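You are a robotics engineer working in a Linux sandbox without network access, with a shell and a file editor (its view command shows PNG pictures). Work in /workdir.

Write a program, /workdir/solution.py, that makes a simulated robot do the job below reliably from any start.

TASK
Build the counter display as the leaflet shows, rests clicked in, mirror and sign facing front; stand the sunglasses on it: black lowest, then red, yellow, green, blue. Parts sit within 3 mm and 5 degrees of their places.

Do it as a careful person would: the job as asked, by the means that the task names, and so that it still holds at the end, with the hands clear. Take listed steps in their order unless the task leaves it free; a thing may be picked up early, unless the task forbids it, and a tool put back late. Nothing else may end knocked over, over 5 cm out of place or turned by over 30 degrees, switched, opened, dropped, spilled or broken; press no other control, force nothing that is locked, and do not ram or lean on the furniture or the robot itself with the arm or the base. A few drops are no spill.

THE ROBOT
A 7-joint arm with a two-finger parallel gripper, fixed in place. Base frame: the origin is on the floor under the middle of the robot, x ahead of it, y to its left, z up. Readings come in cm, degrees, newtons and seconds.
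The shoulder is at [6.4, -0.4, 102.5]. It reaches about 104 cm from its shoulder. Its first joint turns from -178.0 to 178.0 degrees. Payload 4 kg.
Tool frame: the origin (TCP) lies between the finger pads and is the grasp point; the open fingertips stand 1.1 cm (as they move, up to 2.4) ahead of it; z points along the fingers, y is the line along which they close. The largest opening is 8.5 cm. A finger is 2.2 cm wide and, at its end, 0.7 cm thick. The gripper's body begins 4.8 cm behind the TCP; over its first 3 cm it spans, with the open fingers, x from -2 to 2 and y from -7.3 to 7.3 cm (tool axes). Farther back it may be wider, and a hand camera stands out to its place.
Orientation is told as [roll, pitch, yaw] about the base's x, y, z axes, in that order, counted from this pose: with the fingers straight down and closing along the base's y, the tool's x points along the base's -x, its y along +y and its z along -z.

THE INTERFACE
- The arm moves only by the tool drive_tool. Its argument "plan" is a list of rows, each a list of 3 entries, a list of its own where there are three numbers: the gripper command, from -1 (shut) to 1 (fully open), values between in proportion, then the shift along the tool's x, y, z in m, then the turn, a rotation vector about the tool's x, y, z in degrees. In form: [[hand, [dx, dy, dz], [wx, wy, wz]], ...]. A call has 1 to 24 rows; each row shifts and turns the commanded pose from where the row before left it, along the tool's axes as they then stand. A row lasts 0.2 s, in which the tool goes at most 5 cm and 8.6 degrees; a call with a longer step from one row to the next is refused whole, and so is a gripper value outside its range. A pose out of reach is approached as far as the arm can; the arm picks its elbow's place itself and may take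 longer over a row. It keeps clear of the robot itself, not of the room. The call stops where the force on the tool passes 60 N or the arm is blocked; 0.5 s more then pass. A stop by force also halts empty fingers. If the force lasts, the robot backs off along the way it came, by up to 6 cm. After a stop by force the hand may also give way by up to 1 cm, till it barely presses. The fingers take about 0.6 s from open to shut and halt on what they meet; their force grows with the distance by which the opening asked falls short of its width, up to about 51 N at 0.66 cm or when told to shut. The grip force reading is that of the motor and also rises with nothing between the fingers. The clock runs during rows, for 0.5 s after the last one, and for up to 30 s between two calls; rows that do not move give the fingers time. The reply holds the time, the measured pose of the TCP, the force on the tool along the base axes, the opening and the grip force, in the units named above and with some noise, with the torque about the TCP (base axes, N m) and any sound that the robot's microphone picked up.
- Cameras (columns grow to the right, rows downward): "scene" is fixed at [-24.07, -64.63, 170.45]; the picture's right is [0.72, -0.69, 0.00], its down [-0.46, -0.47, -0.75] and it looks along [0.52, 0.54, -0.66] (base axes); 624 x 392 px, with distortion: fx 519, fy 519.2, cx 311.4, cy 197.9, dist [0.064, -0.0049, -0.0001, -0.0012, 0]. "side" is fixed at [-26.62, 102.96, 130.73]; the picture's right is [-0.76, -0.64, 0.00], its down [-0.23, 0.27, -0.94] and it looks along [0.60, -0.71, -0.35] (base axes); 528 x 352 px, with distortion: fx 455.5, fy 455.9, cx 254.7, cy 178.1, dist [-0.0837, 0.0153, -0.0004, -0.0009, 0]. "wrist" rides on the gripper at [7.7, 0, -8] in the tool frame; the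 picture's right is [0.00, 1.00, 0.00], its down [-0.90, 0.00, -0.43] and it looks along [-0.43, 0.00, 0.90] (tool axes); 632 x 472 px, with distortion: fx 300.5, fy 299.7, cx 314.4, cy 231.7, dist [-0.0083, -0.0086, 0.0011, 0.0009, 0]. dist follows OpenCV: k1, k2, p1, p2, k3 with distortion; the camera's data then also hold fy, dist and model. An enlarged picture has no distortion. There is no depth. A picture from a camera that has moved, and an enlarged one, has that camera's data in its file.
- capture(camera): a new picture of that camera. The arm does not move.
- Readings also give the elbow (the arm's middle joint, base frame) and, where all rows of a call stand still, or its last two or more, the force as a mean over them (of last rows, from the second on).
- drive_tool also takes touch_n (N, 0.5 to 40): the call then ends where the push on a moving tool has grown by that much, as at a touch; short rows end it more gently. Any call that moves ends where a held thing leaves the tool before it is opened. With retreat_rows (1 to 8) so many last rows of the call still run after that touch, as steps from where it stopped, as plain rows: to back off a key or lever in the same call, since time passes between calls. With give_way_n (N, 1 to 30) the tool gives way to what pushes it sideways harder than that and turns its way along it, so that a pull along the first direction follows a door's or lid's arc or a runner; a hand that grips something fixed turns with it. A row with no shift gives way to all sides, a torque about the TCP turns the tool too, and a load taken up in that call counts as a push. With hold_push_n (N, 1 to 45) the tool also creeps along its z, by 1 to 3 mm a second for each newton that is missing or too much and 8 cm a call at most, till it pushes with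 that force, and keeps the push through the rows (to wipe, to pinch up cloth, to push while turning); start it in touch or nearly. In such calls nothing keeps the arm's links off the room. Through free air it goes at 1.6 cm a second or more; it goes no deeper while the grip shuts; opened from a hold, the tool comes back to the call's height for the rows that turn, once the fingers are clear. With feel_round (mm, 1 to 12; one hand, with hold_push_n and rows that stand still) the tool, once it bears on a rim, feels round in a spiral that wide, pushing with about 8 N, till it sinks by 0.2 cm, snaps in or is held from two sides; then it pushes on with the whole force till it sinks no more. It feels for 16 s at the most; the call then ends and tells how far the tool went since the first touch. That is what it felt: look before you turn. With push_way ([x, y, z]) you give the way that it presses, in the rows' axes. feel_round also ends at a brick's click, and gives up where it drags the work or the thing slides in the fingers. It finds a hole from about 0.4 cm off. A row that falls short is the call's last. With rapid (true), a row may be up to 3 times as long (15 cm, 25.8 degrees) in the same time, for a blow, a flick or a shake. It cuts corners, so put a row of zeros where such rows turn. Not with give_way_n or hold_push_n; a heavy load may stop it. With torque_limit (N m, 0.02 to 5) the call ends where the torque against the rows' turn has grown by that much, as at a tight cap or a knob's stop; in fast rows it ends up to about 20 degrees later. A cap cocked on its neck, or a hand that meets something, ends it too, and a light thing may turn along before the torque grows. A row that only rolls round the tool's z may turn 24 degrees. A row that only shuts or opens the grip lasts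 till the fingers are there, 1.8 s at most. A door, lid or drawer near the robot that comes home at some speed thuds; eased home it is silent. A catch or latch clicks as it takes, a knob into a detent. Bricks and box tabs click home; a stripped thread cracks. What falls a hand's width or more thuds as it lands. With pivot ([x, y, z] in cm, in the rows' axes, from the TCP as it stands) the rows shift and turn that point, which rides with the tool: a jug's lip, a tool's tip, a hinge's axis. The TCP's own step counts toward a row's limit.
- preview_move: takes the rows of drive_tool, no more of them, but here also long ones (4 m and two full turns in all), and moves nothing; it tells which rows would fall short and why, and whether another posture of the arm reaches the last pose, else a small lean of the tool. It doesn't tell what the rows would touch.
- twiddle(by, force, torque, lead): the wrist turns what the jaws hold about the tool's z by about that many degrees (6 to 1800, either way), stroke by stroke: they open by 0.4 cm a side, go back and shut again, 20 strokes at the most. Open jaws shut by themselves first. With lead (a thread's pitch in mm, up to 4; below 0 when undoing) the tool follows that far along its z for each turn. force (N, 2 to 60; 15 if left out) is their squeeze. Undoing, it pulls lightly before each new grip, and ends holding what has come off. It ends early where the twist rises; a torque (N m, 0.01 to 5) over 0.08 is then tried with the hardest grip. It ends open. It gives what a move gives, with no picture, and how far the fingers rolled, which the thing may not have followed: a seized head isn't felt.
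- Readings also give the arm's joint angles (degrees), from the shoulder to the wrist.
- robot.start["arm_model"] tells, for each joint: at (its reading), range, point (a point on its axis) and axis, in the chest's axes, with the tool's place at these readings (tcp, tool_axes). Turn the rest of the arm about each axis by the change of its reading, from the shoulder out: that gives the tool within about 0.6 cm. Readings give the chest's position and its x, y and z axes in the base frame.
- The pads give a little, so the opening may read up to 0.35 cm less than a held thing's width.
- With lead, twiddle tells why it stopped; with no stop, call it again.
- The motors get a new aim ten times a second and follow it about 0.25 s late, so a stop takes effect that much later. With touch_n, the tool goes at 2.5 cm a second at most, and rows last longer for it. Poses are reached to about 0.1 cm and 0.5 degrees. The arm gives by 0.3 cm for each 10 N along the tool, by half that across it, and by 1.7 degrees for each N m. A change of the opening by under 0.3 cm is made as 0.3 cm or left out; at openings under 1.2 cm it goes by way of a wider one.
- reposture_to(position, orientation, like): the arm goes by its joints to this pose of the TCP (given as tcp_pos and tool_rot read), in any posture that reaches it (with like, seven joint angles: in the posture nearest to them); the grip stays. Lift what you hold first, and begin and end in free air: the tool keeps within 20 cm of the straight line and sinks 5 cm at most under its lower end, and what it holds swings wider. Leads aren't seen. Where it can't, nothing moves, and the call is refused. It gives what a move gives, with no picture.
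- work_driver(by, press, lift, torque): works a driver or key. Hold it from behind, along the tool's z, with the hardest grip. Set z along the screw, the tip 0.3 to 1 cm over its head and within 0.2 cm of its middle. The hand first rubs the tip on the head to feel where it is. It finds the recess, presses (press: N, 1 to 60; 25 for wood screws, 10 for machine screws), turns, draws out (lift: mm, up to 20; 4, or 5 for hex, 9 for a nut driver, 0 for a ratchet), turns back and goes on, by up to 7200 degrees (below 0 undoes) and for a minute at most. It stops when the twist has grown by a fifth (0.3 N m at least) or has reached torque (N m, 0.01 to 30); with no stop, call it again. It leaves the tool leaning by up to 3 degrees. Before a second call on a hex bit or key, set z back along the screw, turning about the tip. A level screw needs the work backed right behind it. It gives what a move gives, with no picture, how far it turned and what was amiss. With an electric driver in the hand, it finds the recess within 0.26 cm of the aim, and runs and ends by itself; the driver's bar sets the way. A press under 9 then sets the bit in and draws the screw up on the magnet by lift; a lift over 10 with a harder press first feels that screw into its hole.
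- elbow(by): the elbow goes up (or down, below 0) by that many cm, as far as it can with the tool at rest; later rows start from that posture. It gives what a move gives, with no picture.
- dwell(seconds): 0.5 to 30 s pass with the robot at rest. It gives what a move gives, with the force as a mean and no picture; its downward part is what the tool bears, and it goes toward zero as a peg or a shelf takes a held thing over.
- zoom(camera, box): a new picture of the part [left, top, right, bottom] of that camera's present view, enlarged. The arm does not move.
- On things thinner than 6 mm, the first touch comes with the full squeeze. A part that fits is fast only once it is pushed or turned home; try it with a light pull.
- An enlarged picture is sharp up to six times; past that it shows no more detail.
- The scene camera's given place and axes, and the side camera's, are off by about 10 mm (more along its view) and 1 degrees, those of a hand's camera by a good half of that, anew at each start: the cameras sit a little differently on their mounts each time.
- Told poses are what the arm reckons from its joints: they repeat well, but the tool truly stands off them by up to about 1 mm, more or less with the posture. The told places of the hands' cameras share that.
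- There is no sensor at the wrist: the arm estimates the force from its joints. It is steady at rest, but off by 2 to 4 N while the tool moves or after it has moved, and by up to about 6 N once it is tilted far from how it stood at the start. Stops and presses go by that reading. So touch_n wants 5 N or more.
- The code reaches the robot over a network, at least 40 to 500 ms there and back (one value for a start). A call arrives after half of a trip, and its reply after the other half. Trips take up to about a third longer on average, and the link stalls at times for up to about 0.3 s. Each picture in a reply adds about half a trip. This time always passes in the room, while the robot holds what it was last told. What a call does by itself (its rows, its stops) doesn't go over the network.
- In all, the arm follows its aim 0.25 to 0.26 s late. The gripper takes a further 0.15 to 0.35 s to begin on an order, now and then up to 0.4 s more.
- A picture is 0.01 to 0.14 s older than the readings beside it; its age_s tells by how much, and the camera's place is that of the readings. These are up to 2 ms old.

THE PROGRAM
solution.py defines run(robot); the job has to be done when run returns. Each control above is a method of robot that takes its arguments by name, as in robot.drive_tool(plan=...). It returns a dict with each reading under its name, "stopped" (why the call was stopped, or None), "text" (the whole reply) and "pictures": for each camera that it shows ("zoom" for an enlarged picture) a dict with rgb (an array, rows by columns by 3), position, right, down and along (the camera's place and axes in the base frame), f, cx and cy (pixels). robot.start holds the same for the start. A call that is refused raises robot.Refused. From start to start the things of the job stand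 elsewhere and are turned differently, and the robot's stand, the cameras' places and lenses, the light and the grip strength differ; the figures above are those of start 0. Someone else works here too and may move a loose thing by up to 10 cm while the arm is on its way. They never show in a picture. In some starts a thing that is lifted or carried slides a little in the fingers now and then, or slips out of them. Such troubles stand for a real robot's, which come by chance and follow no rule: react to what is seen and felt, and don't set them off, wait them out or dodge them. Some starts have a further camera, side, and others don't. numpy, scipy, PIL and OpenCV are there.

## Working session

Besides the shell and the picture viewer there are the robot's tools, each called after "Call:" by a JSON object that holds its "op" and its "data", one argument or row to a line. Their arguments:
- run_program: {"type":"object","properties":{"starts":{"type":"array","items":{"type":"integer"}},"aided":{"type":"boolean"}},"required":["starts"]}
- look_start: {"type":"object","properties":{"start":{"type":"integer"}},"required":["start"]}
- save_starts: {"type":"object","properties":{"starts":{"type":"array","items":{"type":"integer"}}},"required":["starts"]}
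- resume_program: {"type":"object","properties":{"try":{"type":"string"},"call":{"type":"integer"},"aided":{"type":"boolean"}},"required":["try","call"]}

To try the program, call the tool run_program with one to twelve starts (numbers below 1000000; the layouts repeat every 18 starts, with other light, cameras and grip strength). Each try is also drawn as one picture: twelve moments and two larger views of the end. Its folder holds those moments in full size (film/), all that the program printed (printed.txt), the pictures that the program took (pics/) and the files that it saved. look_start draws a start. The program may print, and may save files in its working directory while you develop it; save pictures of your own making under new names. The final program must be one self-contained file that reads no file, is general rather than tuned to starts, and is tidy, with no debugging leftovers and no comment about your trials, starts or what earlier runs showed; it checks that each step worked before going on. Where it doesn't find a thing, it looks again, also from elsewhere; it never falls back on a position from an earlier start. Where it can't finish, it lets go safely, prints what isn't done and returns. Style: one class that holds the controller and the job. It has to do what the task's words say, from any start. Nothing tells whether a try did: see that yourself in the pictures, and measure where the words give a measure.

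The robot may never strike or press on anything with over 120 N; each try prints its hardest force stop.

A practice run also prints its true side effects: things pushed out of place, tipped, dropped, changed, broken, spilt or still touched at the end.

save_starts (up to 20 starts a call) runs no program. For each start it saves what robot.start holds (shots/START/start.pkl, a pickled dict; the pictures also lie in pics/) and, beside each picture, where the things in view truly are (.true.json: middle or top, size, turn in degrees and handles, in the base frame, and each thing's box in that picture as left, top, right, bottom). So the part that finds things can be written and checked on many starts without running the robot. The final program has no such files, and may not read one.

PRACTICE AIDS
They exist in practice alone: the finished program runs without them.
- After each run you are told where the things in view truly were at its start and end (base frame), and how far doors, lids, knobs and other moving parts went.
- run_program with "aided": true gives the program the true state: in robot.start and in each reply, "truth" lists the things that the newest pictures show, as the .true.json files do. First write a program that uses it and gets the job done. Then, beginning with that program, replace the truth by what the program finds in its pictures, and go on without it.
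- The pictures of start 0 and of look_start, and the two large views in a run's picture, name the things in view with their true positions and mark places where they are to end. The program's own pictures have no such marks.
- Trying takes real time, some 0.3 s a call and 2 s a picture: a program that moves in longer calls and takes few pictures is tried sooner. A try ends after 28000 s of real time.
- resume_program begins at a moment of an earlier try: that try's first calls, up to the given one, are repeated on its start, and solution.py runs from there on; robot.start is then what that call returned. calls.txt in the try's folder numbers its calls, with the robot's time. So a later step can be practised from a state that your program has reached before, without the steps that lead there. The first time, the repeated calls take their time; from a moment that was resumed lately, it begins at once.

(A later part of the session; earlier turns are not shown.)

```bash
cd /workdir && cat src/a_geo.py src/b_parts.py
```

```text
"""Builds the counter display and stands the sunglasses on it.

Lengths are in cm, angles in degrees, poses are 4x4 matrices. The frame of every part has x
toward the back of the display, y to the left and z up when the part is in its place.
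"""
import contextlib
import itertools
from types import SimpleNamespace as Record

import cv2
import numpy as np
from scipy.linalg import eigvalsh
from scipy.optimize import linprog
from scipy.spatial import ConvexHull
from scipy.spatial.transform import Rotation

# ---------------------------------------------------------------------------- geometry


def shift(x=0.0, y=0.0, z=0.0):
    pose = np.eye(4)
    pose[:3, 3] = x, y, z
    return pose


def spin(vector):
    """The pose that turns by a rotation vector given in radians."""
    pose = np.eye(4)
    pose[:3, :3] = cv2.Rodrigues(np.array(vector, float))[0]
    return pose


def turn(axis, degrees):
    return spin(np.eye(3)["xyz".index(axis)] * np.radians(degrees))


def about(point, motion):
    """The motion, carried out about a point instead of the origin."""
    return shift(*point) @ motion @ shift(*-np.array(point, float))


def inverse(pose):
    return np.linalg.inv(pose)


def apply(pose, points):
    return np.asarray(points, float) @ pose[:3, :3].T + pose[:3, 3]


def rotation_vector(pose):
    return Rotation.from_matrix(pose[:3, :3]).as_rotvec()


def levelled(pose):
    return shift(*pose[:3, 3]) @ turn("z", np.degrees(np.arctan2(pose[1, 0], pose[0, 0])))


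def difference(a, b):
    """Distance and angle between two poses."""
    angle = np.degrees(np.linalg.norm(rotation_vector(inverse(a) @ b)))
    return np.linalg.norm(a[:3, 3] - b[:3, 3]), angle


def boxes(*spans):
    """Boxes from (x0, x1, y0, y1, z0, z1), each as the matrix that maps the unit cube onto it."""
    result = np.tile(np.eye(4), (len(spans), 1, 1))
    for box, span in zip(result, spans):
        low, high = np.array(span[0::2], float), np.array(span[1::2], float)
        box[:3, :3] = np.diag(np.abs(high - low) / 2)
        box[:3, 3] = (high + low) / 2
    return result


def grown(solids, margin):
    result = solids.copy()
    result[:, :3, :3] *= 1 + margin / np.linalg.norm(solids[:, :3, :3], axis=1, keepdims=True)
    return result


def clearance(bodies, obstacles, limit=2.0):
    """For each set of boxes in bodies, its gap to the obstacles (negative inside), up to limit."""
    gaps = np.full(len(bodies), limit)
    centre, extent = bodies[..., :3, 3], np.abs(bodies[..., :3, :3]).sum(-1)
    middle, size = obstacles[:, :3, 3], np.abs(obstacles[:, :3, :3]).sum(-1)
    low, high = (centre - extent).min((0, 1)) - limit, (centre + extent).max((0, 1)) + limit
    near = ((middle + size > low) & (middle - size < high)).all(1)
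    obstacles, middle, size = obstacles[near], middle[near], size[near]
    apart = np.abs(centre[:, :, None] - middle) - extent[:, :, None] - size
    body, piece, other = np.nonzero((apart < limit).all(-1))
    if len(body):
        a, b = bodies[body, piece, :3].swapaxes(1, 2), obstacles[other, :3].swapaxes(1, 2)
        crossed = np.cross(a[:, :3, None], b[:, None, :3]).reshape(-1, 9, 3)
        axes = np.concatenate([a[:, :3], b[:, :3], crossed], 1)
        axes /= np.maximum(np.linalg.norm(axes, axis=2, keepdims=True), 1e-9)
        spans = np.abs(axes @ np.concatenate([a[:, :3], b[:, :3]], 1).swapaxes(1, 2)).sum(2)
        gap = np.abs((axes * (a[:, 3] - b[:, 3])[:, None]).sum(2)) - spans
        np.minimum.at(gaps, body, np.where(spans > 1e-3, gap, -np.inf).max(1))
    return gaps


def first_hit(starts, ends, solids, skin=0.03):
    """For straight lines, the share of each that lies before the first of the solid boxes."""
    half = np.linalg.norm(solids[:, :3, :3], axis=1)
    axes = solids[:, :3, :3] / half[:, None]
    origin = (np.atleast_2d(starts) - solids[:, None, :3, 3]) @ axes
    ray = (ends - starts) @ axes
    ray[np.abs(ray) < 1e-9] = 1e-9
    half = np.maximum(half - skin, 1e-3)[:, None]
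    first, second = (-half - origin) / ray, (half - origin) / ray
    enter, leave = np.minimum(first, second).max(2), np.maximum(first, second).min(2)
    return np.where((enter < leave) & (leave > 0), enter, np.inf).min(0, initial=np.inf)


def hidden(eye, points, solids, skin=0.03):
    return first_hit(eye, points, solids, skin) < 1


def beam(start, end, radius):
    """A box that joins two points."""
    way = end - start
    frame = shift(*start)
    frame[:3, :3] = Rotation.align_vectors([way], [(0, 0, 1)])[0].as_matrix()
    return frame @ boxes((-radius, radius, -radius, radius, -radius, np.linalg.norm(way) + radius))


# ---------------------------------------------------------------------------- the hand

DOWN = np.diag([-1.0, 1.0, -1.0, 1.0])


def tip_ahead(width):
    """How far the fingertips stand ahead of the TCP at this opening."""
    return np.sqrt(5.75 ** 2 - (width / 2 - 0.57) ** 2) - 3.32


def hand_boxes(width):
    """The hand at this opening, in the tool frame. The first four boxes are the fingers."""
    def link(start, end, radius, half_x):
        way = end - start
        length = np.linalg.norm(way)
        return (shift(0, *start) @ turn("x", np.degrees(np.arctan2(way[1], way[0])))
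                @ boxes((-half_x, half_x, -radius / 2, length + radius / 2, -radius, radius)))

    inner, tip = width / 2, tip_ahead(width)
    pivot = np.array([inner + 0.75, tip - 4.45])
    outer = pivot + (1.8, -0.65)
    swing = 0.8 * (1 - width / 8.5) - 0.13
    knuckle = np.array([3.06 + 3.18 * np.cos(swing), -8.37 + 3.18 * np.sin(swing)])
    finger = boxes((-1.1, 1.1, inner, inner + 0.7, tip - 3.75, tip),
                   (-1.1, 1.1, inner + 0.7, inner + 1.3, tip - 4.4, tip - 0.65))
    links = np.concatenate([link(pivot + (0.2, 0.7), outer, 0.55, 1.4),
                            link(outer, knuckle, 0.55, 1.2),
                            link(knuckle, np.array([3.06, -8.37]), 0.65, 1.2),
                            link(pivot, np.array([1.32, -7.77]), 0.55, 1.95)])
    body = boxes((-2, 2, -4.2, 4.2, -10.2, -4.8), (-3.75, 3.75, -3.75, 3.75, -14, -8.3),
                 (-5.4, -3.1, -1.5, 1.5, -12.2, -8.3), (3, 7.6, -4.8, 4.8, -16.4, -14.1),
                 (-4.6, 4.6, -4.6, 4.6, -36, -14), (3.7, 9.7, -1.4, 1.4, -11.7, -8.3))
    other = turn("z", 180)
    return np.concatenate([finger, other @ finger, links, other @ links, body])


def attitude(pose):
    """Splits a tool orientation into its lean from the vertical and its turn about it."""
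    axis = np.cross([0, 0, -1], pose[:3, 2])
    angle = np.arccos(np.clip(-pose[2, 2], -1, 1))
    lean = axis * angle / max(np.linalg.norm(axis), 1e-9)
    upright = spin(-lean) @ pose @ DOWN
    return lean, np.degrees(np.arctan2(upright[1, 0], upright[0, 0]))


def glide(start, end, shares, extra_turn=0):
    """Poses on the way between two poses; extra_turn adds whole turns about the vertical."""
    (lean, heading), (new_lean, new_heading) = attitude(start), attitude(end)
    swing = (new_heading - heading + 180) % 360 - 180 + 360 * extra_turn
    return [shift(*(start[:3, 3] + (end[:3, 3] - start[:3, 3]) * share))
            @ spin(lean + (new_lean - lean) * share) @ turn("z", heading + swing * share) @ DOWN
            for share in shares]


# ---------------------------------------------------------------------------- the kit

STEP_RUN, STEP_RISE = 4.8, 2.8
BASE_HEIGHT = 1.6
GLASSES_ORDER = ("black", "red", "yellow", "green", "blue")

# Ranges of brightness, redness and yellowness (see tones), counted from those of the tray.
TINTS = {"wood": [(-1.3, 0.7, -0.06, 0.12, -0.13, 0.35)],
         "teak": [(-1.3, 0.5, 0.04, 0.3, -0.2, 0.5)],
         "white": [(-0.8, 1.5, -0.1, 0.1, -0.55, -0.12)],
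         "white and teal": [(-1.5, 1.5, -2, 0.1, -0.7, -0.12)],
         "black": [(-4, -0.15, -0.14, 0.12, -0.55, -0.15), (-4, -1.15, -0.14, 0.12, -0.55, 0.05)],
         "red": [(-2, 1, 0.3, 4, -0.7, 0.3)], "yellow": [(-1.5, 1, -1.5, -0.1, 0.45, 4)],
         "green": [(-2, 1, -4, -0.25, -0.35, 0.42)], "blue": [(-2, 1, -0.6, 0.25, -4, -0.52)]}


def chain(points):
    points = np.array(points, float)
    return np.stack([points[:-1], points[1:]], 1)


def rectangle(x0, x1, y0, y1, z):
    return chain([(x0, y0, z), (x1, y0, z), (x1, y1, z), (x0, y1, z), (x0, y0, z)])


def box_edges(x0, x1, y0, y1, z0, z1):
    uprights = [((x, y, z0), (x, y, z1)) for x in (x0, x1) for y in (y0, y1)]
    return np.concatenate([rectangle(x0, x1, y0, y1, z0), rectangle(x0, x1, y0, y1, z1), uprights])


def plate_edges(outline, axis, half):
    """The edges of a plate with this outline, whose thickness runs along the given axis."""
    faces = [np.insert(np.array(outline, float), axis, depth, axis=1) for depth in (-half, half)]
    return np.concatenate([chain(face) for face in faces] + [np.stack(faces, 1)])


def mirrored(outline):
    """A closed outline from its half at positive y."""
    return outline + [(-y, z) for y, z in outline[::-1]] + outline[:1]


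def model(tint, solids, edges):
    """A shape. Its edges have its tint; its body may show other tints too."""
    return Record(solids=boxes(*solids), edges=np.concatenate(edges), tint=TINTS[tint], body=TINTS[tint])


def base_model():
    rim = [np.array([((-13.9, y, z), (13.9, y, z)), ((x, -8.9, z), (x, 8.9, z))])
           for x, y in ((-14.5, -9.5), (14.5, 9.5)) for z in (0, -BASE_HEIGHT)]
    slots = [rectangle(-8.66, 11.66, y - 0.44, y + 0.44, 0) for y in (-8.2, 8.2)]
    slots.append(rectangle(-13.69, -13.11, -7.18, 7.18, 0))
    return model("black", [(-14.5, 14.5, -9.5, 9.5, -BASE_HEIGHT, 0)], rim + slots)


def side_model():
    outline, solids = [(-9.4, 0), (-9.4, 1.1), (-13, 1.1)], [(-9.4, 10.6, -0.3, 0.3, 0, 1.2)]
    for step in range(5):
        x, z = -13 + STEP_RUN * step, 2.7 + STEP_RISE * step
        outline += [(x, z), (x + 1.6, z), (x + 1.6, z + 0.85), (x + 1.72, z + 0.97),
                    (x + 3.08, z + 0.97), (x + 3.2, z + 0.85), (x + 3.2, z), (x + STEP_RUN, z)]
        solids += [(x, 13, -0.3, 0.3, 1.1, z), (x + 1.6, x + 3.2, -0.3, 0.3, z - 0.1, z + 0.85)]
    outline += [(11, 18.6), (11.82, 18.6), (11.82, 16.2), (12.18, 16.2), (12.18, 18.6),
                (13, 18.6), (13, 1.1), (10.6, 1.1), (10.6, 0), (-9.4, 0)]
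    solids.append((11, 13, -0.3, 0.3, 1.1, 18.6))
    return model("white", solids, [plate_edges(outline, 1, 0.3)])


def shelf_model():
    board, lip = (-1.5, 1.5, -9.5, 9.5, 0, 0.9), (-1.5, -1.24, -7, 7, 0.9, 1.5)
    holes = [rectangle(-0.83, 0.83, y - 0.35, y + 0.35, 0.9) for y in (-8.2, 8.2)]
    holes.append(rectangle(-0.6, 0.4, -0.45, 0.45, 0.9))
    return model("teak", [board, lip], [box_edges(*board), rectangle(*lip[:4], 1.5)] + holes)


def rest_model():
    pieces = [(0.7, 1, -1.4, 1.4, 0, 4.2), (-1, 0.7, -0.6, 0.6, 0, 1.9),
              (-0.48, 0.48, -0.4, 0.4, -0.7, 0)]
    rounding = np.tile((0.018, -0.018), 3)
    return model("black", pieces, [box_edges(*piece + rounding) for piece in pieces])


def sign_model():
    plate = (-0.15, 0.15, -7, 7, 0, 3.4)
    return model("white and teal", [plate], [box_edges(*plate)])


def mirror_model():
    outline = mirrored([(7.82, 0), (7.82, 1.4), (8.58, 1.4), (8.58, 0), (9.5, 0), (9.5, 10.2),
                        (9.27, 10.77), (8.7, 11)])
    return model("black", [(-0.15, 0.15, -9.5, 9.5, 0, 11)], [plate_edges(outline, 0, 0.15)])


def glasses_model():
    outline = np.array(mirrored([
        (0, 3.5), (0.62, 3.35), (0.9, 2.2), (1.33, 0.85), (1.85, 0.26), (2.7, 0.03), (4.2, 0),
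        (5.45, 0.2), (6.0, 0.62), (6.3, 1.55), (6.45, 3.45), (6.8, 3.45), (6.8, 4.25),
        (6.4, 4.25), (6.1, 4.6), (5.1, 4.8), (3.3, 4.82), (1.5, 4.77), (0.9, 4.6), (0.65, 4.2),
        (0, 4.2)]))
    frame = plate_edges(outline, 0, 0.2)
    frame[..., 0] += 0.0135 * frame[..., 1] ** 2 - 0.35
    lenses = [(-0.5, -0.15, 1.1 * s, 3.8 * s, 0.2, 4.7) for s in (-1, 1)]
    lenses += [(-0.2, 0.15, 3.8 * s, 6.1 * s, 0.4, 4.6) for s in (-1, 1)]
    temples = [plate_edges([(x, y), (x + 0.22, y), (tip + 0.22, -0.37 * y), (tip, -0.37 * y), (x, y)], 2, 0.32)
               + (0, 0, 3.88) for x, y, tip in ((0.5, 6.7, 0.42), (0.58, -6.7, 0.76))]
    return model("black", lenses + [(0.52, 0.9, -6.6, 6.6, 3.58, 4.18)], [frame] + temples)


def tray_model():
    """The tray that the kit comes on, with its holders; the origin is under the base."""
    holders = [(-13.2, 12, y - 1.1, y + 1.1, 0, 1.15) for y in (-13.7, 13.7)]
    holders += [(13.4, 15.6, 20, 36, 0, 1.0), (13.4, 15.6, -39, -18, 0, 2.2)]
    sockets = []
    for x in range(-15, 10, 6):
        holders += [(x - 1.4, x + 1.4, -39.5, -36.5, 0, 0.9),
                    (x + 1.03, x + 1.3, -26.6, -23.8, 0, 4.2),
                    (x - 0.7, x + 1.03, -25.75, -24.65, 0, 1.8),
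                    (x - 1.0, x - 0.75, -31.2, -19.2, 0, 0.6)]
        sockets.append(rectangle(x - 0.55, x + 0.55, -38.48, -37.52, 0.9))
    pieces = holders + [(-17.5, 16.5, -40.4, 40.4, -0.9, 0)]
    return model("wood", pieces, [box_edges(*piece) for piece in pieces] + sockets)


def moved(shape, pose):
    """The shape as seen from a frame in which it has this pose."""
    return Record(solids=pose @ shape.solids, edges=apply(pose, shape.edges), tint=shape.tint)


BASE_SEAT = shift(0, 0, BASE_HEIGHT)
BASE, TRAY = moved(base_model(), BASE_SEAT), tray_model()

# The table, the leaflet that leans behind the tray, and the neighbouring work, in the tray's frame.
SURROUNDINGS = np.concatenate([
    boxes((-21, 40, -50, 50, -10, -0.9), (-25, 40, 45, 120, -10, 12), (-40, 40, -120, -52, -10, 30)),
    shift(17.1) @ turn("y", 14.6) @ boxes((0, 3, -5, 90, -1, 30))])


def stances_of(shape):
    """The poses in which a shape lies steadily on a level top, its centre over the origin."""
    points = shape.edges.reshape(-1, 3)
    centre = np.average(shape.solids[:, :3, 3], 0, np.abs(np.linalg.det(shape.solids)))
    poses = []
    for *normal, offset in ConvexHull(points).equations:
        pose = spin(Rotation.align_vectors([(0, 0, -1)], [normal])[0].as_rotvec()) @ shift(*-centre)
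        height = -offset - centre @ normal
        x, y, z = apply(pose, points).T
        foot = cv2.convexHull(np.float32([x, y]).T[z < 0.02 - height])
        steady = cv2.pointPolygonTest(foot, (0, 0), True) > 0.12 * height
        if steady and all(pose[2, :3] @ other[2, :3] < 0.97 for other in poses):
            poses.append(shift(0, 0, height) @ pose)
    return poses


def grips(closing, width, point, depth, leans, cost=0.0, spread=1.6, stance=np.eye(4)):
    """Grips that close along an axis of the part, as it lies in a stance. The fingers come opened
    wider by spread, lean about that axis, end at some depth past the point, and open by play to
    let go. The tool comes in at the pose entry and holds the part at pose."""
    choices = []
    for lean, heading in itertools.product(leans, (0, 180) if closing == "y" else (90, 270)):
        frame = inverse(stance) @ shift(*point) @ turn(closing, lean) @ turn("z", heading) @ DOWN
        pose = frame @ shift(0, 0, depth - tip_ahead(width))
        choices.append(Record(width=width, spread=spread, play=min(spread, 0.85), cost=cost + abs(lean) / 12,
                              final=True, contact=apply(frame, (0, 0, depth / 2)), pose=pose, entry=pose))
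    return choices


def changed(choices, **values):
    return [Record(**{**vars(grip), **values}) for grip in choices]


def interim(choices):
    """Marks grips as fit for shifting a part on the tray, and hardly for setting it in."""
    return changed(choices, final=False)


def corner(lean):
    """How far the lower corner of a leaning fingertip stands below its middle."""
    return 1.1 * abs(np.sin(np.radians(lean)))


def across(shape, stance, places, leans):
    """Grips from above across a long part that lies in a stance."""
    x, _, z = apply(stance, shape.edges.reshape(-1, 3)).T
    tips = max(z.max() - 1.6, 0.15)
    low, high = x[z > tips].min(), x[z > tips].max()
    return [grip for y, lean in itertools.product(places, leans) for spread, cost in ((1.6, 0), (0.7, 3))
            for grip in grips("x", high - low, ((low + high) / 2, y, tips + corner(lean)), 0, [lean],
                              cost + y ** 2 / 12, spread, stance)]


def scooping(choices):
    """The same grips for a part that lies over the end of a ledge. The hand can't lie as flat as the
    part, so it comes in steeper and wide open, and the closing fingers tilt the part up."""
    return [changed([grip], entry=grip.pose @ about((0, 0, 3.7), turn("x", angle)), spread=3.4, cost=9)[0]
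            for grip in choices for angle in (-23, 23)]


def watched(choices, ends):
    """Makes those grips dearer in which the hand's camera sees neither of the part's ends."""
    for grip in choices:
        x, _, z = apply(inverse(grip.pose), ends).T
        bearing = np.degrees(np.arctan2(7.7 - x, z + 8))
        grip.cost += 0 if ((bearing > -8) & (bearing < 29)).any() else 4
    return choices


def side_grips(_):
    return [grip for grip in grips("y", 0.6, (3.8, 0, 11.1), 3, (0, -10, -20), spread=2) if grip.pose[0, 0] < 0]


def shelf_grips(shape):
    board = across(shape, np.eye(4), (0, -2.5, 2.5, -5, 5, -8.2, 8.2), range(-40, 41, 10))
    others = [grip for y in (0, -2.5, 2.5, -5, 5) for lean in (0, -10, 10)
              for grip in grips("x", 0.26, (-1.37, y, 0.98 + corner(lean)), 0, [lean], 7 + abs(y) / 2)]
    for stance in stances_of(shape):
        if stance[2, 2] < 0.5:
            others += across(shape, stance, (0, -5, 5), (0, -20, 20))
    others += scooping([grip for y in (-8.2, 8.2)
                        for grip in grips("x", 0.9, (-0.45, y, 1.5), 1.5, (0, -25, 25), stance=turn("y", -90))])
    return watched(board + interim(others), [(0, -8.2, 0.9), (0, 8.2, 0.9)])


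def rest_grips(_):
    block = [grip for lean, z in ((0, 0.85), (-10, 0.95), (-20, 1.08), (-32, 1.25), (-45, 1.25),
                                  (-58, 1.0), (-72, 0.95), (-90, 0.95))
             for grip in grips("y", 1.2, (0.38 - 1.1 * np.cos(np.radians(lean)), 0, z), 0, [lean])]
    edges = grips("y", 2.8, (0.85, 0, 2.3), 0.9, (0, -20, 20, 35, 45, 55, 70, 90), 3)
    edges += [grip for lean in (35, 45, 55, 65, 78, 90, 105, 120) for z in (0.7, 1.4, 2.1, 2.8)
              for spread, cost in ((1.6, 5), (0.8, 8))
              for grip in grips("y", 2.8, (0.1 + 1.1 * abs(np.cos(np.radians(lean))), 0, z), 0, [lean], cost, spread)]
    faces = grips("x", 0.3, (0.85, 0, 3.4), 0.6, (0, -30, 30, -45, 45, -60, 60, -90, 90), 5)
    return block[:8] + interim(block[8:] + edges + faces)


def plate_grips(half, height, places):
    return watched([grip for y in places
                    for grip in grips("x", 0.3, (0, y, height), 1.5, range(-48, 49, 12), abs(y) / 4, 2)],
                   [(0, -half, height), (0, half, height)])


def sign_grips(shape):
    lying = [grip for stance in stances_of(shape) for grip in across(shape, stance, (0, -4, 4), [0])]
    ends = [grip for y in (-5.5, 5.5) for grip in grips("x", 0.3, (0, y, 3.4), 1.5, (0, -25, 25))]
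    return plate_grips(7, 3.4, (0, -2.5, 2.5, -5, 5)) + interim(lying + scooping(ends))


def mirror_grips(_):
    return plate_grips(9.5, 11, (0, -3, 3, -5.5, 5.5, -7.8, 7.8))


def glasses_grips(shape):
    """Across the frame and the folded temples or, where there is little room, on the rim alone."""
    choices = changed([grip for y in (-3.6, 3.6) for grip in grips("x", 1.3, (0.25, y, 4.8), 2.1, (0, -10, 10))],
                      play=1.6)
    choices += [grip for y in (-3.0, 3.0)
                for grip in grips("x", 0.4, (-0.23, y, 4.8), 0.55, [0], 8, stance=about((-0.23, y, 0), turn("z", 1.4 * y)))]
    lying = [grip for stance in stances_of(shape) for grip in across(shape, stance, (-3.6, 3.6), (0, -15, 15, -30, 30))]
    ends = [grip for y in (-4.2, 4.2) for grip in grips("x", 1.3, (0.28, y, 4.8), 2.1, (0, -15, 15))]
    return choices + interim(lying + scooping(ends))


def kind(shape, grips_of, entry, caught, lift, homes=(), play=0, nose=0, sure=0.15,
         pick_tilts=(0,), place_tilts=(0,), slack=(0.05, 0.05, 0.03, 0.2, 0.2, 0.3)):
    """What there is to know of one kind of part.

    entry, caught: the heights over its seat at which it meets the seat, and is safely in it.
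    lift: how far it is drawn up from where it was taken.
    homes: its places in the tray's holders.
    play: how far it tilts in its holder; nose: the height of the point that enters its seat first.
    sure: how well its edges of every direction have to show in a picture, compared with their mean.
    pick_tilts, place_tilts: the tilts toward the robot at which it may be taken and set in.
    slack: how far it can move in its seat.
    """
    return Record(**locals(), grips=grips_of(shape), stances=stances_of(shape))


ROW = range(-15, 10, 6)
KINDS = {
    "side": kind(side_model(), side_grips, entry=1.1, caught=0.8, lift=2.0,
                 homes=[shift(-0.2, y, 0.1) for y in (13.7, -13.7)], slack=(0.1, 0.05, 0.03, 0.7, 0.1, 0.2)),
    "shelf": kind(shelf_model(), shelf_grips, entry=1.0, caught=0.75, lift=1.6, sure=0.58),
    "rest": kind(rest_model(), rest_grips, entry=0.7, caught=0.38, lift=1.6, sure=0.58,
                 homes=[shift(x, -38, 0.9) for x in ROW]),
    "sign": kind(sign_model(), sign_grips, entry=1.1, caught=0.85, lift=1.8, homes=[shift(14.5, 28, 0.1)],
                 play=3, pick_tilts=(0, 3, 6, 9, 12), slack=(0.05, 0.15, 0.03, 0.2, 2, 0.3)),
    "mirror": kind(mirror_model(), mirror_grips, entry=3.8, caught=0.9, lift=2.8, homes=[shift(14.5, -28.5, 0.1)],
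                   play=2, nose=1.4, pick_tilts=(0, 2, 4), place_tilts=(0, 2, 4, 6, 8, 10, 13, 15, 17, 19),
                   slack=(0.05, 0.1, 0.03, 0.2, 1, 0.3)),
    "glasses": kind(glasses_model(), glasses_grips, entry=1.9, caught=0.4, lift=2.6, play=6,
                    homes=[shift(x - 0.3, -25.2, 0) @ turn("y", 4) for x in ROW], pick_tilts=(2, 6),
                    place_tilts=(3, 5, 7), slack=(0.15, 0.3, 0.05, 0.5, 3, 1.5))}

# The ends of the mirror's and the left side's holders, over which a lying part can be laid.
LEDGES = [shift(14.5, -37.4, 2.2), shift(-11.6, 13.7, 1.15) @ turn("z", 90)]

# The places to fill, in the leaflet's order.
PLACES = ([("side", 0), ("side", 1)] + [(name, step) for name in ("shelf", "rest") for step in range(5)]
          + [("sign", 0), ("mirror", 0)] + [("glasses", step) for step in range(5)])
```

```bash
cd /workdir && cat src/c_vis.py
```

```text
# ---------------------------------------------------------------------------- vision

CELL = 0.25
CORNERS = np.array(list(itertools.product((-1, 1), (-1, 1), (-1, 1), [1])))
INNER = np.array(list(itertools.product((-0.6, 0, 0.6), repeat=3)))
RIMS = np.linspace(*box_edges(-1, 1, -1, 1, -1, 1).swapaxes(0, 1), 9).reshape(-1, 3)


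def camera_pose(picture):
    axes = np.array([picture["right"], picture["down"], picture["along"]]).T
    pose = shift(*picture["position"])
    pose[:3, :3] = Rotation.from_matrix(axes).as_matrix()
    return pose


def make_view(picture, camera, robot):
    """A pinhole picture, ready for measuring, with the boxes of the robot that may be in it."""
    told = camera_pose(picture)
    smooth = cv2.GaussianBlur(picture["rgb"].astype(np.float32), (0, 0), 0.8)
    lines = cv2.blur(smooth, (1, 5))
    grain = np.median(np.linalg.norm(lines[:, 2:] - lines[:, :-2], axis=2)) / 2
    return Record(rgb=picture["rgb"], smooth=smooth, grain=grain, told=told, pose=told @ camera.mount,
                  f=picture["f"], centre=np.array([picture["cx"], picture["cy"]]), robot=robot, camera=camera)


def tones(rgb):
    """Brightness, redness and yellowness as logarithms. Shadows hardly change the last two, and
    highlights on wood hardly change the redness."""
    red, green, blue = np.moveaxis(np.log(rgb + 6), -1, 0)
    return np.stack([(red + green + blue) / 3, red - 1.5 * green + 0.5 * blue, green - blue], -1)


def likeness(rgb, tint, wood):
    """How well colours match a tint, from 0 to 1."""
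    relative = tones(rgb) - wood
    inside = [np.minimum(relative - span[0::2], span[1::2] - relative) / (0.3, 0.04, 0.1) for span in tint]
    return np.clip(np.min(inside, -1).max(0) + 0.5, 0, 1)


def project(view, points):
    """Pixels and depths of points."""
    local = (points - view.pose[:3, 3]) @ view.pose[:3, :3]
    depth = np.maximum(local[..., 2], 0.1)
    return local[..., :2] / depth[..., None] * view.f + view.centre, depth


def in_picture(view, pixels, border=3):
    size = np.array(view.rgb.shape[1::-1])
    return ((pixels > border) & (pixels < size - 1 - border)).all(-1)


def sample(image, pixels):
    return cv2.remap(image, pixels.astype(np.float32), None, cv2.INTER_LINEAR,
                     borderMode=cv2.BORDER_REPLICATE)


def visible(view, points, solids):
    pixels, depth = project(view, points)
    seen = in_picture(view, pixels) & (depth > 3)
    seen[seen] = ~hidden(view.pose[:3, 3], points[seen], np.concatenate([solids, view.robot]))
    return seen


def edge_samples(view, shape, pose, solids, spacing=6):
    """Points on the visible edges of a shape, in its frame, with their edges' directions."""
    ends, depth = project(view, apply(pose, shape.edges))
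    length = np.linalg.norm(ends[:, 1] - ends[:, 0], axis=1)
    counts = np.where((length > 5) & (depth > 1).any(1), np.clip(length / spacing, 1, 250), 0)
    counts = counts.astype(int)
    edge = np.repeat(np.arange(len(counts)), counts)
    share = (np.arange(len(edge)) - np.repeat(np.cumsum(counts) - counts, counts) + 0.5)
    way = shape.edges[edge, 1] - shape.edges[edge, 0]
    points = shape.edges[edge, 0] + way * (share / counts[edge])[:, None]
    seen = visible(view, apply(pose, points), solids)
    return points[seen], way[seen] / np.linalg.norm(way[seen], axis=1, keepdims=True)


def edge_candidates(view, shape, pose, solids, reach):
    """For points on a shape's edges, the picture's edges within reach that border on its tint."""
    points, ways = edge_samples(view, shape, pose, solids)
    if not len(points):
        return None
    pixels, depth = project(view, apply(pose, points))
    along = project(view, apply(pose, points + 0.01 * ways))[0] - pixels
    along /= np.maximum(np.linalg.norm(along, axis=1, keepdims=True), 1e-9)
    across = along[:, ::-1] * (-1, 1)
    span = int(np.clip(reach * view.f / np.median(depth), 3, 70)) + 3
    steps = np.arange(-span, span + 1)
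    line = pixels[:, None] + steps[:, None] * across[:, None]
    profile = sum(sample(view.smooth, line + offset * along[:, None])
                  for offset in (-2.4, -1.2, 0, 1.2, 2.4)) / 5
    slope = np.linalg.norm(profile[:, 3:-1] - profile[:, 1:-3], axis=2) / 2
    before, here, after = slope[:, :-2], slope[:, 1:-1], slope[:, 2:]
    contrast = (here - 2 * view.grain) / (profile[:, 3:-3].mean(2) + 25)
    peak = (here > before) & (here >= after) & (contrast > 0.008)
    offsets = steps[3:-3] + 0.5 * (before - after) / np.minimum(before - 2 * here + after, -1e-9)
    strength = np.where(peak, np.clip(contrast / 0.08, 0.05, 1) ** 0.7, 0)
    if view.camera.wood is not None:
        match = likeness(profile, shape.tint, view.camera.wood)
        left, right = np.maximum(match[:, :-6], match[:, 1:-5]), np.maximum(match[:, 5:-1], match[:, 6:])
        eye, aside = view.pose[:3, 3], across @ view.pose[:3, :2].T * (2 * depth / view.f)[:, None]
        body = [hidden(eye, 2 * (apply(pose, points) + way) - eye, pose @ shape.solids, 0)[:, None]
                for way in (-aside, aside)]
        outline = np.where(body[0], left * (1 - 0.75 * right), right * (1 - 0.75 * left))
        strength *= 0.04 + 0.96 * np.where(body[0] == body[1], np.maximum(left, right), outline)
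    return Record(view=view, points=points, pixels=pixels, across=across, strength=strength,
                  offsets=np.where(peak, offsets, 0), scale=depth / view.f)


def edge_pull(found, pose, blur):
    """Normal equations for a small move of the shape (first six) and of the camera (last six),
    and for each edge point how well an edge of the picture bears it out."""
    view = found.view
    world = apply(pose, found.points)
    pixels, depth = project(view, world)
    miss = found.offsets - ((pixels - found.pixels) * found.across).sum(1)[:, None]
    sigma = np.maximum(blur / found.scale, 0.9)[:, None]
    share = found.strength * np.exp(-0.5 * (miss / sigma) ** 2)
    share /= share.sum(1, keepdims=True) + 0.12
    weight = share.sum(1)
    normal = np.c_[found.across, -((pixels - view.centre) * found.across).sum(1) / view.f]
    own = normal @ view.pose[:3, :3].T @ pose[:3, :3]
    local = (world - view.pose[:3, 3]) @ view.pose[:3, :3]
    slopes = np.c_[own, np.cross(found.points, own), -normal, -np.cross(local, normal)]
    trust = 0.15 / (0.05 ** 2 + found.scale ** 2 + blur ** 2)
    pull = (share * miss).sum(1) * depth / view.f
    return slopes.T @ (slopes * (weight * trust)[:, None]), slopes.T @ (pull * trust), weight, own


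def twist(vector):
    return shift(*vector[:3]) @ spin(vector[3:])


def untwist(pose):
    return np.r_[pose[:3, 3], rotation_vector(pose)]


def stiffness(play, frame=np.eye(4)):
    """The information matrix of a guess that may be off by so many cm and degrees, along and
    about the axes of a frame that is given in the guess's own."""
    back = inverse(frame)
    change = np.kron(np.eye(2), back[:3, :3])
    change[:3, 3:] = np.cross(back[:3, 3], back[:3, :3].T).T
    return change.T @ np.diag(1 / np.r_[play[:3], np.radians(play[3:])] ** 2) @ change


def level_stiffness(play, shape, pose):
    """The same, with the play counted along level axes through the middle of the shape."""
    middle = apply(pose, shape.edges.reshape(-1, 3)).mean(0)
    return stiffness(play, inverse(pose) @ shift(*middle))


def gather(views, shapes, pose, solids, reach):
    solids = np.concatenate([solids] + [pose @ shape.solids for shape in shapes])
    found = [edge_candidates(view, shape, pose, solids, reach) for view in views for shape in shapes]
    return [item for item in found if item]


def fit(views, shapes, guess, prior, solids, reach=0.4):
    """The pose near the guess at which the shapes' edges lie on those of the pictures, with the
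    share of visible edge that was found and the number of visible edge points."""
    pose = guess
    for distance in (reach, min(reach, max(reach / 2.5, 0.2)), 0.1):
        found = gather(views, shapes, pose, solids, distance)
        if not found:
            return Record(pose=guess, support=0.0, weakest=0.0, count=0)
        for blur in np.geomspace(distance / 2, distance / 5, 6):
            pulls = [edge_pull(item, pose, blur) for item in found]
            information = prior + sum(pull[0][:6, :6] for pull in pulls)
            push = sum(pull[1][:6] for pull in pulls) - prior @ untwist(inverse(guess) @ pose)
            pose = pose @ twist(np.linalg.solve(information, push))
    weights, normals = (np.concatenate([pull[index] for pull in pulls]) for index in (2, 3))
    normals /= np.linalg.norm(normals, axis=1, keepdims=True)
    weakest = eigvalsh(normals.T * weights @ normals + 2 * weights.mean() * np.eye(3),
                       normals.T @ normals + 2 * np.eye(3))[0]
    return Record(pose=pose, support=weights.mean(), weakest=weakest, count=len(weights))


def best_of(finds):
    return max(finds, key=lambda found: found.support + found.weakest)


def hunt(views, shape, pose, prior, solids, tries=30):
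    """The best of many fits that begin anywhere within the prior's play round a pose."""
    draws = np.random.default_rng(0).multivariate_normal(np.zeros(6), np.linalg.inv(prior), tries)
    return best_of(fit(views, [shape], pose @ twist(draw), prior, solids, 0.8) for draw in draws)


def calibrate(views, shapes, guess, solids, mount, reaches, rise):
    """Finds the camera's true seat on the hand, and the pose of level shapes whose height is
    known to within rise, from several views."""
    pose, pulls = guess, []
    prior = np.diag(1 / np.r_[5, 5, rise, np.radians([0.01, 0.01, 5]), [0.4] * 3, np.radians([0.6] * 3)] ** 2)
    for distance in reaches:
        for view in views:
            view.pose = view.told @ mount
        found = gather(views, shapes, pose, solids, distance)
        for blur in np.geomspace(distance / 2, distance / 5, 6):
            pulls = [edge_pull(item, pose, blur) for item in found]
            offset = np.r_[untwist(inverse(guess) @ pose), untwist(mount)]
            step = np.linalg.solve(prior + sum(pull[0] for pull in pulls),
                                   sum(pull[1] for pull in pulls) - prior @ offset)
            pose, mount = pose @ twist(step[:6]), mount @ twist(step[6:])
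            for view in views:
                view.pose = view.told @ mount
    return pose, mount, np.concatenate([pull[2] for pull in pulls] + [[0]]).mean()


def on_plane(view, pixels, height):
    """Where the rays through these pixels meet the level plane at this height."""
    rays = np.c_[(pixels - view.centre) / view.f, np.ones(len(pixels))] @ view.pose[:3, :3].T
    eye = view.pose[:3, 3]
    return eye + rays * ((height - eye[2]) / np.minimum(rays[:, 2], -0.05))[:, None]


def uncovered(view, solids):
    """A mask of the pixels that neither the solids nor the robot cover."""
    free = np.ones(view.rgb.shape[:2], np.uint8)
    for corners in np.concatenate([solids, view.robot])[:, :3] @ CORNERS.T:
        outline, distance = project(view, corners.T)
        if distance.min() > 1:
            cv2.fillConvexPoly(free, cv2.convexHull(outline.round().astype(np.int32)), 0)
    return free


def base_guesses(view):
    """Poses of the dark, colourless rectangles in a view that have the base's proportions."""
    bright, _, yellow = np.moveaxis(tones(cv2.GaussianBlur(view.smooth, (0, 0), 1.5)), -1, 0)
    free = cv2.erode(uncovered(view, view.robot), np.ones((9, 9), np.uint8))
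    eye, guesses = view.pose[:3, 3], []
    for darker, paler in itertools.product((0.35, 0.6, 0.85, 1.1), (0.12, 0.25)):
        mask = (bright < np.percentile(bright, 70) - darker) & (yellow < np.percentile(yellow, 90) - paler)
        mask = cv2.morphologyEx(mask * free, cv2.MORPH_OPEN, np.ones((9, 9), np.uint8))
        for contour in cv2.findContours(mask, cv2.RETR_EXTERNAL, cv2.CHAIN_APPROX_NONE)[0]:
            pixels = contour[:, 0].astype(float)
            if cv2.contourArea(contour) < 3000 or not in_picture(view, pixels).all():
                continue
            flat = on_plane(view, pixels, eye[2] - 50)[:, :2].astype(np.float32)
            middle, size, angle = cv2.minAreaRect(flat)
            if not 1.35 < max(size) / min(size) < 1.75 or cv2.contourArea(flat) < 0.8 * np.prod(size):
                continue
            angle = (angle + (90 if size[0] < size[1] else 0) + 90) % 180 - 90
            centre = eye + (np.r_[middle, eye[2] - 50] - eye) * np.sqrt(29 * 19 / np.prod(size))
            guesses.append(shift(*centre) @ turn("z", angle) @ inverse(BASE_SEAT))
    return guesses


def plan_view(views, frame, height, tint, solids):
    """A map of how well the level plane at this height in the frame matches the tint, leaving out
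    what the solids hide or cover. Gives the map, the weights and the place of each cell."""
    cells = np.stack(np.meshgrid(np.arange(-26, 22, CELL), np.arange(-52, 52, CELL), [height],
                                 indexing="ij"), -1)[:, :, 0]
    total, weight = np.zeros((2,) + cells.shape[:2], np.float32)
    for view in views:
        pixels, depth = project(view, apply(frame, cells))
        seen = sample(uncovered(view, solids), pixels) * in_picture(view, pixels) * (view.f / depth) ** 2
        total += seen * likeness(sample(view.smooth, pixels), tint, view.camera.wood)
        weight += seen
    return total / np.maximum(weight, 1e-6), weight > 0, cells


def flat_guesses(views, frame, shape, stance, solids, limit):
    """Poses at which a part that lies on the frame's floor in this stance would fill a patch of its
    tint, each with its score."""
    corners = (stance @ shape.solids)[:, :3] @ CORNERS.T
    match, seen, cells = plan_view(views, frame, 0.55 * corners[:, 2].max(), shape.body, solids)
    match = np.where(seen, match, 0.25).astype(np.float32)
    radius = np.linalg.norm(corners[:, :2], axis=1).max()
    half = int(radius / CELL) + 4
    best, angles = np.zeros_like(match), np.zeros_like(match)
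    for angle in np.linspace(0, 360, 4 * int(2.5 * radius + 2), endpoint=False):
        inside = np.zeros((2 * half + 1,) * 2, np.uint8)
        for box in turn("z", angle)[:2, :3] @ corners:
            outline = (16 * (box.T[:, ::-1] / CELL + half)).astype(np.int32)
            cv2.fillConvexPoly(inside, cv2.convexHull(outline), 1, shift=4)
        ring = cv2.dilate(inside, np.ones((5, 5), np.uint8)) - inside
        score = cv2.filter2D(match, -1, inside / inside.sum() - 0.6 * ring / ring.sum())
        angles[score > best] = angle
        best = np.maximum(best, score)
    top = (best == cv2.dilate(best, np.ones((9, 9), np.uint8))) & (best > 0.3)
    peaks = sorted(zip(*np.nonzero(top)), key=lambda cell: -best[cell])[:limit]
    return [(best[cell], frame @ shift(*cells[cell][:2], 0) @ turn("z", angles[cell] + flip) @ stance)
            for cell in peaks for flip in (0, 180)]


def colours_at(view, points):
    return sample(view.smooth, project(view, points)[0][None])[0] if len(points) else np.zeros((0, 3))


def tint_at(view, points, tint):
    return likeness(colours_at(view, points), tint, view.camera.wood)


def agreement(view, pans, things, solids_without):
    """For each small turn of the camera, how well the things show their tints where they should."""
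    scores = np.zeros(len(pans))
    for thing in things:
        points = np.concatenate([apply(thing.pose @ box, RIMS) for box in grown(thing.shape.solids, -0.3)])
        points = points[visible(view, points, solids_without(thing))]
        if len(points) > 20:
            local = apply(inverse(view.pose), points)
            turned = apply(view.pose, (local @ np.array(pans)[:, :3, :3]).reshape(-1, 3))
            pixels = project(view, turned)[0].reshape(len(pans), -1, 2)
            scores += likeness(sample(view.smooth, pixels), thing.shape.tint, view.camera.wood).mean(1)
    return scores


def laid_down(shape, pose, solids, ceiling):
    """The pose in which a shape comes to lie on those of the solids that stay under the ceiling."""
    points = np.concatenate([apply(pose @ box, RIMS) for box in grown(shape.solids, -0.1)])
    middle = points.mean(0)
    starts = np.c_[points[:, :2], np.full(len(points), ceiling)]
    depths = 10 * first_hit(starts, starts - (0, 0, 10), solids, 0)
    borne = (depths > 0) & (depths < 10)
    result = linprog([1, 0, 0], -np.c_[np.ones(len(points)), (points - middle)[:, :2]][borne],
                     (points[:, 2] - 0.1 - ceiling + depths)[borne], bounds=[(-3, 3), (-0.6, 0.6), (-0.6, 0.6)])
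    rise, along_x, along_y = result.x if result.success else (0, 0, 0)
    return shift(0, 0, rise) @ about(middle, spin(np.arctan([along_y, -along_x, 0]))) @ pose


def filling(views, shape, pose, solids):
    """How well the pictures show the shape's tint where its body would be."""
    points = np.concatenate([apply(pose @ box, INNER) for box in shape.solids])
    bulk = np.repeat(np.abs(np.linalg.det(shape.solids)), len(INNER))
    total = weight = 0.0
    for view in views:
        seen = visible(view, points, solids)
        total += tint_at(view, points[seen], shape.body) @ bulk[seen]
        weight += bulk[seen].sum()
    return total / max(weight, 1e-9)
```

```bash
cd /workdir && cat src/d_ctl.py
```

```text
# ---------------------------------------------------------------------------- the job


class DisplayBuilder:
    """Drives the arm, keeps track of the parts by sight, and builds the display."""

    def __init__(self, robot):
        self.robot = robot
        self.heard = ""
        self.read(robot.start)
        self.opening = self.width
        self.arm = robot.start["arm_model"]
        self.chest = shift(*robot.start["chest position"])
        self.chest[:3, :3] = np.array(robot.start["chest axes"]).T
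        points = apply(self.chest, self.arm["point"])
        self.shoulder = np.r_[points[0, :2], points[1, 2]]
        self.upper_arm = np.linalg.norm(points[3] - points[1])
        self.forearm = np.linalg.norm(points[5] - points[3])
        self.hand_length = np.linalg.norm(apply(self.chest, self.arm["tcp"]) - points[5])
        self.cameras = {name: Record(name=name, told=camera_pose(picture), mount=np.eye(4), wood=None,
                                     f=picture["f"], centre=np.array([picture["cx"], picture["cy"]]),
                                     size=np.array(picture["rgb"].shape[1::-1]))
                        for name, picture in robot.start["pictures"].items()}
        self.wrist = self.cameras.pop("wrist")
        self.wrist_seat = inverse(self.tool) @ self.wrist.told
        self.tray, self.base = Record(shape=TRAY, pose=None), Record(shape=BASE, pose=None)
        self.room = np.zeros((0, 4, 4))
        self.parts = []
        for name, number in PLACES:
            colour = GLASSES_ORDER[number] if name == "glasses" else None
            shape = Record(**vars(KINDS[name].shape))
            if colour:
                shape.tint, shape.body = TINTS[colour], TINTS[colour] + shape.body
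            self.parts.append(Record(name=name, colour=colour, kind=KINDS[name], shape=shape,
                                     pose=None, last=None, place=None, clicked=False, failed=[]))
        self.held = None
        self.built = {}
        self.doubt = None

    # ------------------------------------------------------------------------ the arm

    def read(self, reply):
        """Takes over the readings of a reply. Out of contact, the tool is where it is aimed."""
        self.tool = shift(*reply["tcp_pos"])
        self.tool[:3, :3] = Rotation.from_euler("xyz", reply["tool_rot"], degrees=True).as_matrix()
        self.aim = self.tool = self.tool @ DOWN
        self.width = reply["width"]
        self.force = np.array(reply["force"])
        self.joints = np.array(reply["joint angles"])
        self.elbow = np.array(reply["elbow"])
        self.stopped = reply.get("stopped")
        lines = reply.get("text", "").splitlines()
        self.fell_short = any(line.startswith("out of reach") for line in lines)
        self.heard += " ".join(line for line in lines if line.startswith("heard"))

    def posture(self, poses):
        """For tool poses, with the elbow up: the room left before the arm's limits (negative
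        where it can't get there), the wrist's bend and the last joint's angle."""
        poses = np.array(poses)
        way = poses[:, :3, 2]
        span = poses[:, :3, 3] - self.hand_length * way - self.shoulder
        length = np.linalg.norm(span, axis=1, keepdims=True)
        ahead = span / length
        up = (0, 0, 1) - ahead * ahead[:, 2:]
        up /= np.linalg.norm(up, axis=1, keepdims=True)
        near = (length ** 2 + self.upper_arm ** 2 - self.forearm ** 2) / (2 * length)
        elbow = near * ahead + np.sqrt(np.maximum(self.upper_arm ** 2 - near ** 2, 0)) * up
        forward = (elbow * span)[:, :2].sum(1) / np.linalg.norm(span[:, :2], axis=1)
        forearm = span - elbow
        forearm /= np.linalg.norm(forearm, axis=1, keepdims=True)
        bend = np.degrees(np.arccos(np.clip((forearm * way).sum(1), -1, 1)))
        roll = np.degrees(np.arctan2((forearm * poses[:, :3, 1]).sum(1),
                                     (forearm * poses[:, :3, 0]).sum(1)))
        room = np.min([self.upper_arm + self.forearm - 0.7 - length[:, 0], length[:, 0] - 27,
                       (112 - bend) / 2, (bend - 12) / 2, forward - 3], axis=0)
        return room, bend, roll

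    def eased(self, pose):
        """The pose, leaned about the TCP just enough to be in reach."""
        if self.posture([pose])[0][0] >= 0:
            return pose
        out = pose[:3, 3] - self.shoulder
        axis = np.cross(out, (0, 0, 1)) / np.linalg.norm(out[:2])
        angles = np.radians(sorted(np.arange(-40, 60, 0.5), key=abs))
        poses = np.tile(pose, (len(angles), 1, 1))
        poses[:, :3, :3] = Rotation.from_rotvec(angles[:, None] * axis).as_matrix() @ pose[:3, :3]
        return poses[np.argmax(np.minimum(self.posture(poses)[0], 0))]

    def run_rows(self, poses, **guards):
        """Leads the tool through the poses, one row each. Tells whether it went all the way."""
        grip = float(np.clip(self.opening / 4.25 - 1, -1, 1))
        poses = list(poses) + [poses[-1]]
        for first in range(0, len(poses), 24):
            batch = poses[first:first + 24]
            steps = [inverse(a) @ b for a, b in zip([self.aim] + batch, batch)]
            plan = [[grip, (step[:3, 3] / 100).tolist(), np.degrees(rotation_vector(step)).tolist()]
                    for step in steps]
            self.read(self.robot.drive_tool(plan=plan, **guards))
            if self.stopped or self.fell_short:
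                return False
            if first + 24 < len(poses):
                self.aim = batch[-1]
        return True

    def follow(self, path, pace=4.0, **guards):
        """Goes along a path of poses at this pace (cm a row), starting and ending gently."""
        path = [self.aim] + list(path)
        costs = [max(distance, angle / 1.8) for distance, angle in map(difference, path, path[1:])]
        marks = np.r_[0, np.cumsum(costs)]
        stops, done = [], 0.0
        while done < marks[-1] - 1e-6 or not stops:
            done = min(marks[-1], done + min(pace, 1.2 + done, 0.8 + (marks[-1] - done) / 2))
            stops.append(done)
        poses = []
        for stop in stops:
            index = int(np.clip(np.searchsorted(marks, stop) - 1, 0, len(costs) - 1))
            share = (stop - marks[index]) / costs[index] if costs[index] > 1e-9 else 1.0
            start, end = path[index], path[index + 1]
            pose = start @ spin(rotation_vector(inverse(start) @ end) * share)
            pose[:3, 3] = start[:3, 3] + (end[:3, 3] - start[:3, 3]) * share
            poses.append(pose)
        return self.run_rows(poses, **guards)

    def settle(self, pose):
        """Takes out what is left between the tool and a pose that it has been sent to."""
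        for _ in range(2):
            distance, angle = difference(self.tool, pose)
            if distance < 0.07 and angle < 0.3:
                break
            self.follow([pose], pace=1.0)

    def set_opening(self, opening):
        aim, self.opening = self.aim, opening
        if self.run_rows([aim]):
            self.aim = aim

    def joints_for(self, pose):
        """Joint angles that put the tool at this pose with the elbow up."""
        span = pose[:3, 3] - self.hand_length * pose[:3, 2] - self.shoulder
        _, bend, roll = self.posture([pose])
        length, a, b = np.linalg.norm(span), self.upper_arm, self.forearm
        lift = np.arccos(span[2] / length) - np.arccos((a * a + length ** 2 - b * b) / (2 * a * length))
        fold = np.pi - np.arccos((a * a + b * b - length ** 2) / (2 * a * b))
        return np.array([np.degrees(np.arctan2(span[1], span[0])), np.degrees(lift), 0,
                         np.degrees(fold), 0, bend[0], np.clip(roll[0], -170, 170)])

    def straighten(self, pose):
        """Goes to an upright pose in free air with the elbow up and the wrist unwound."""
        angles = Rotation.from_matrix((pose @ DOWN)[:3, :3]).as_euler("xyz", degrees=True)
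        try:
            self.read(self.robot.reposture_to(position=pose[:3, 3].tolist(), orientation=angles.tolist(),
                                              like=self.joints_for(pose).tolist()))
        except self.robot.Refused:
            self.travel(pose)

    def raise_elbow(self):
        """The elbow sags to one side as the hand turns; this brings it back up."""
        sag = self.shoulder[2] + self.upper_arm * np.cos(np.radians(self.joints_for(self.tool)[1])) - self.elbow[2]
        if sag > 2.5:
            with contextlib.suppress(self.robot.Refused):
                self.read(self.robot.elbow(by=float(sag)))

    def lift(self, height, **guards):
        return self.follow([self.eased(shift(0, 0, height) @ self.aim)], **guards)

    def unload(self, free):
        """Backs off until the tool bears no more than it did in free air."""
        for _ in range(4):
            load = self.force[2] - free[2]
            if load < 3.5:
                break
            self.lift((load - 1) / 24, pace=0.5)

    # ------------------------------------------------------------------------ the room

    def pose_of(self, thing):
        """A thing's pose is kept in the tool's frame while it is held."""
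        return self.tool @ thing.pose if thing is self.held else thing.pose

    def put(self, thing, pose):
        thing.pose = inverse(self.tool) @ pose if thing is self.held else pose

    def things(self, *without):
        """All things whose place is known, but for some."""
        return [thing for thing in [self.tray, self.base] + self.parts
                if thing.pose is not None and all(thing is not other for other in without)]

    def solids(self, *without):
        return np.concatenate([self.room] + [self.pose_of(thing) @ thing.shape.solids
                                             for thing in self.things(*without)])

    def gaps(self, poses, limit=2.0):
        """How far the hand, and what it holds, would be from everything else at these poses."""
        body = hand_boxes(max(self.width, self.opening))
        if self.held:
            body = np.concatenate([body, self.held.pose @ self.held.shape.solids])
        return clearance(np.array(poses)[:, None] @ body, self.solids(self.held), limit)

    def route(self, goal, height, back):
        """A path to the goal: up to a height, drawn back toward the robot, across, and down."""
        corners = [self.aim]
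        for pose in (self.aim, goal):
            if height or back:
                corners.append(shift(-back, 0, max(height - pose[2, 3], 0)) @ pose)
        corners.append(goal)
        best = None
        for extra in (0, 1, -1):
            path = []
            for index, (start, end) in enumerate(zip(corners, corners[1:])):
                turns = extra if index == len(corners) // 2 - 1 else 0
                distance, angle = difference(start, end)
                count = int(max(distance / 1.5, (angle + 360 * abs(turns)) / 5)) + 1
                path += glide(start, end, np.arange(1, count + 1) / count, turns)
            path = [self.eased(pose) for pose in path[:-1]] + [goal]
            roll = np.unwrap(np.r_[self.joints[6], self.posture([self.aim] + path)[2]], period=360)[1:]
            strain = np.abs(np.diff(roll)).sum() + 3 * max(abs(roll[-1]) - 165, 0)
            strain += 1000 * (np.abs(roll[1:]).max() > max(200, abs(roll[0]) + 5))
            if best is None or strain < best[0]:
                best = strain, path
            if strain < 120:
                break
        return best[1]

    def travel(self, goal):
        """Goes to the goal by the shortest of some routes that keeps clear of the room."""
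        ends = self.gaps([self.aim, goal])
        floor = (goal if self.tray.pose is None else self.tray.pose)[2, 3]
        low = max(self.aim[2, 3], goal[2, 3])
        choices = [(0, 0)] + sorted(((max(low, floor + 10) + rise, back) for rise in (0, 4, 9, 15, 22, 30)
                                     for back in (0, 6, 14)), key=lambda choice: choice[0] + 0.7 * choice[1])
        best = None
        for height, back in choices:
            path = self.route(goal, height, back)
            points = np.array(path)[:, :3, 3]
            wanted = np.minimum(ends[0] + 0.15 * np.linalg.norm(points - self.aim[:3, 3], axis=1),
                                ends[1] + 0.15 * np.linalg.norm(points - goal[:3, 3], axis=1))
            spare = (self.gaps(path) - np.minimum(wanted - 0.15, 1.8)).min()
            spare = min(spare, self.posture(path)[0].min() + 0.5)
            if best is None or spare > best[0]:
                best = spare, path
            if spare >= 0:
                break
        arrived = self.follow(best[1])
        if arrived and ends[1] > 1:
            self.raise_elbow()
        if arrived and max(np.divide(difference(self.tool, goal), (0.3, 1.0))) > 1:
            arrived = self.follow([goal])
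        return arrived

    # ------------------------------------------------------------------------ looking

    def look(self, points=None, margin=1.0, camera=None):
        """A picture, from the hand's camera if no other is named, enlarged to these points."""
        camera = camera or self.wrist
        body = self.tool @ grown(hand_boxes(self.width), 0.15)
        if camera is self.wrist:
            place, body = self.tool @ self.wrist_seat, body[:13]
        else:
            joints = [self.shoulder - (0, 0, 30), self.shoulder, self.elbow,
                      apply(self.tool, (0, 0, -self.hand_length))]
            place = camera.told
            body = np.concatenate([body] + [beam(*ends, 5.5) for ends in zip(joints, joints[1:])])
        size = camera.size
        low, extent = np.zeros(2), size.astype(float)
        if points is not None:
            pixels, depth = project(Record(pose=place @ camera.mount, **vars(camera)), np.reshape(points, (-1, 3)))
            border = (margin * camera.f / depth)[:, None]
            first = np.clip((pixels - border).min(0), 0, size)
            last = np.clip((pixels + border).max(0), 0, size)
            extent = size * np.clip(((last - first) / size).max(), 0.18, 1)
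            low = np.clip((first + last - extent) / 2, 0, size - extent)
        box = np.r_[low, low + extent].round().astype(int).tolist()
        return make_view(self.robot.zoom(camera=camera.name, box=box)["pictures"]["zoom"], camera, body)
```

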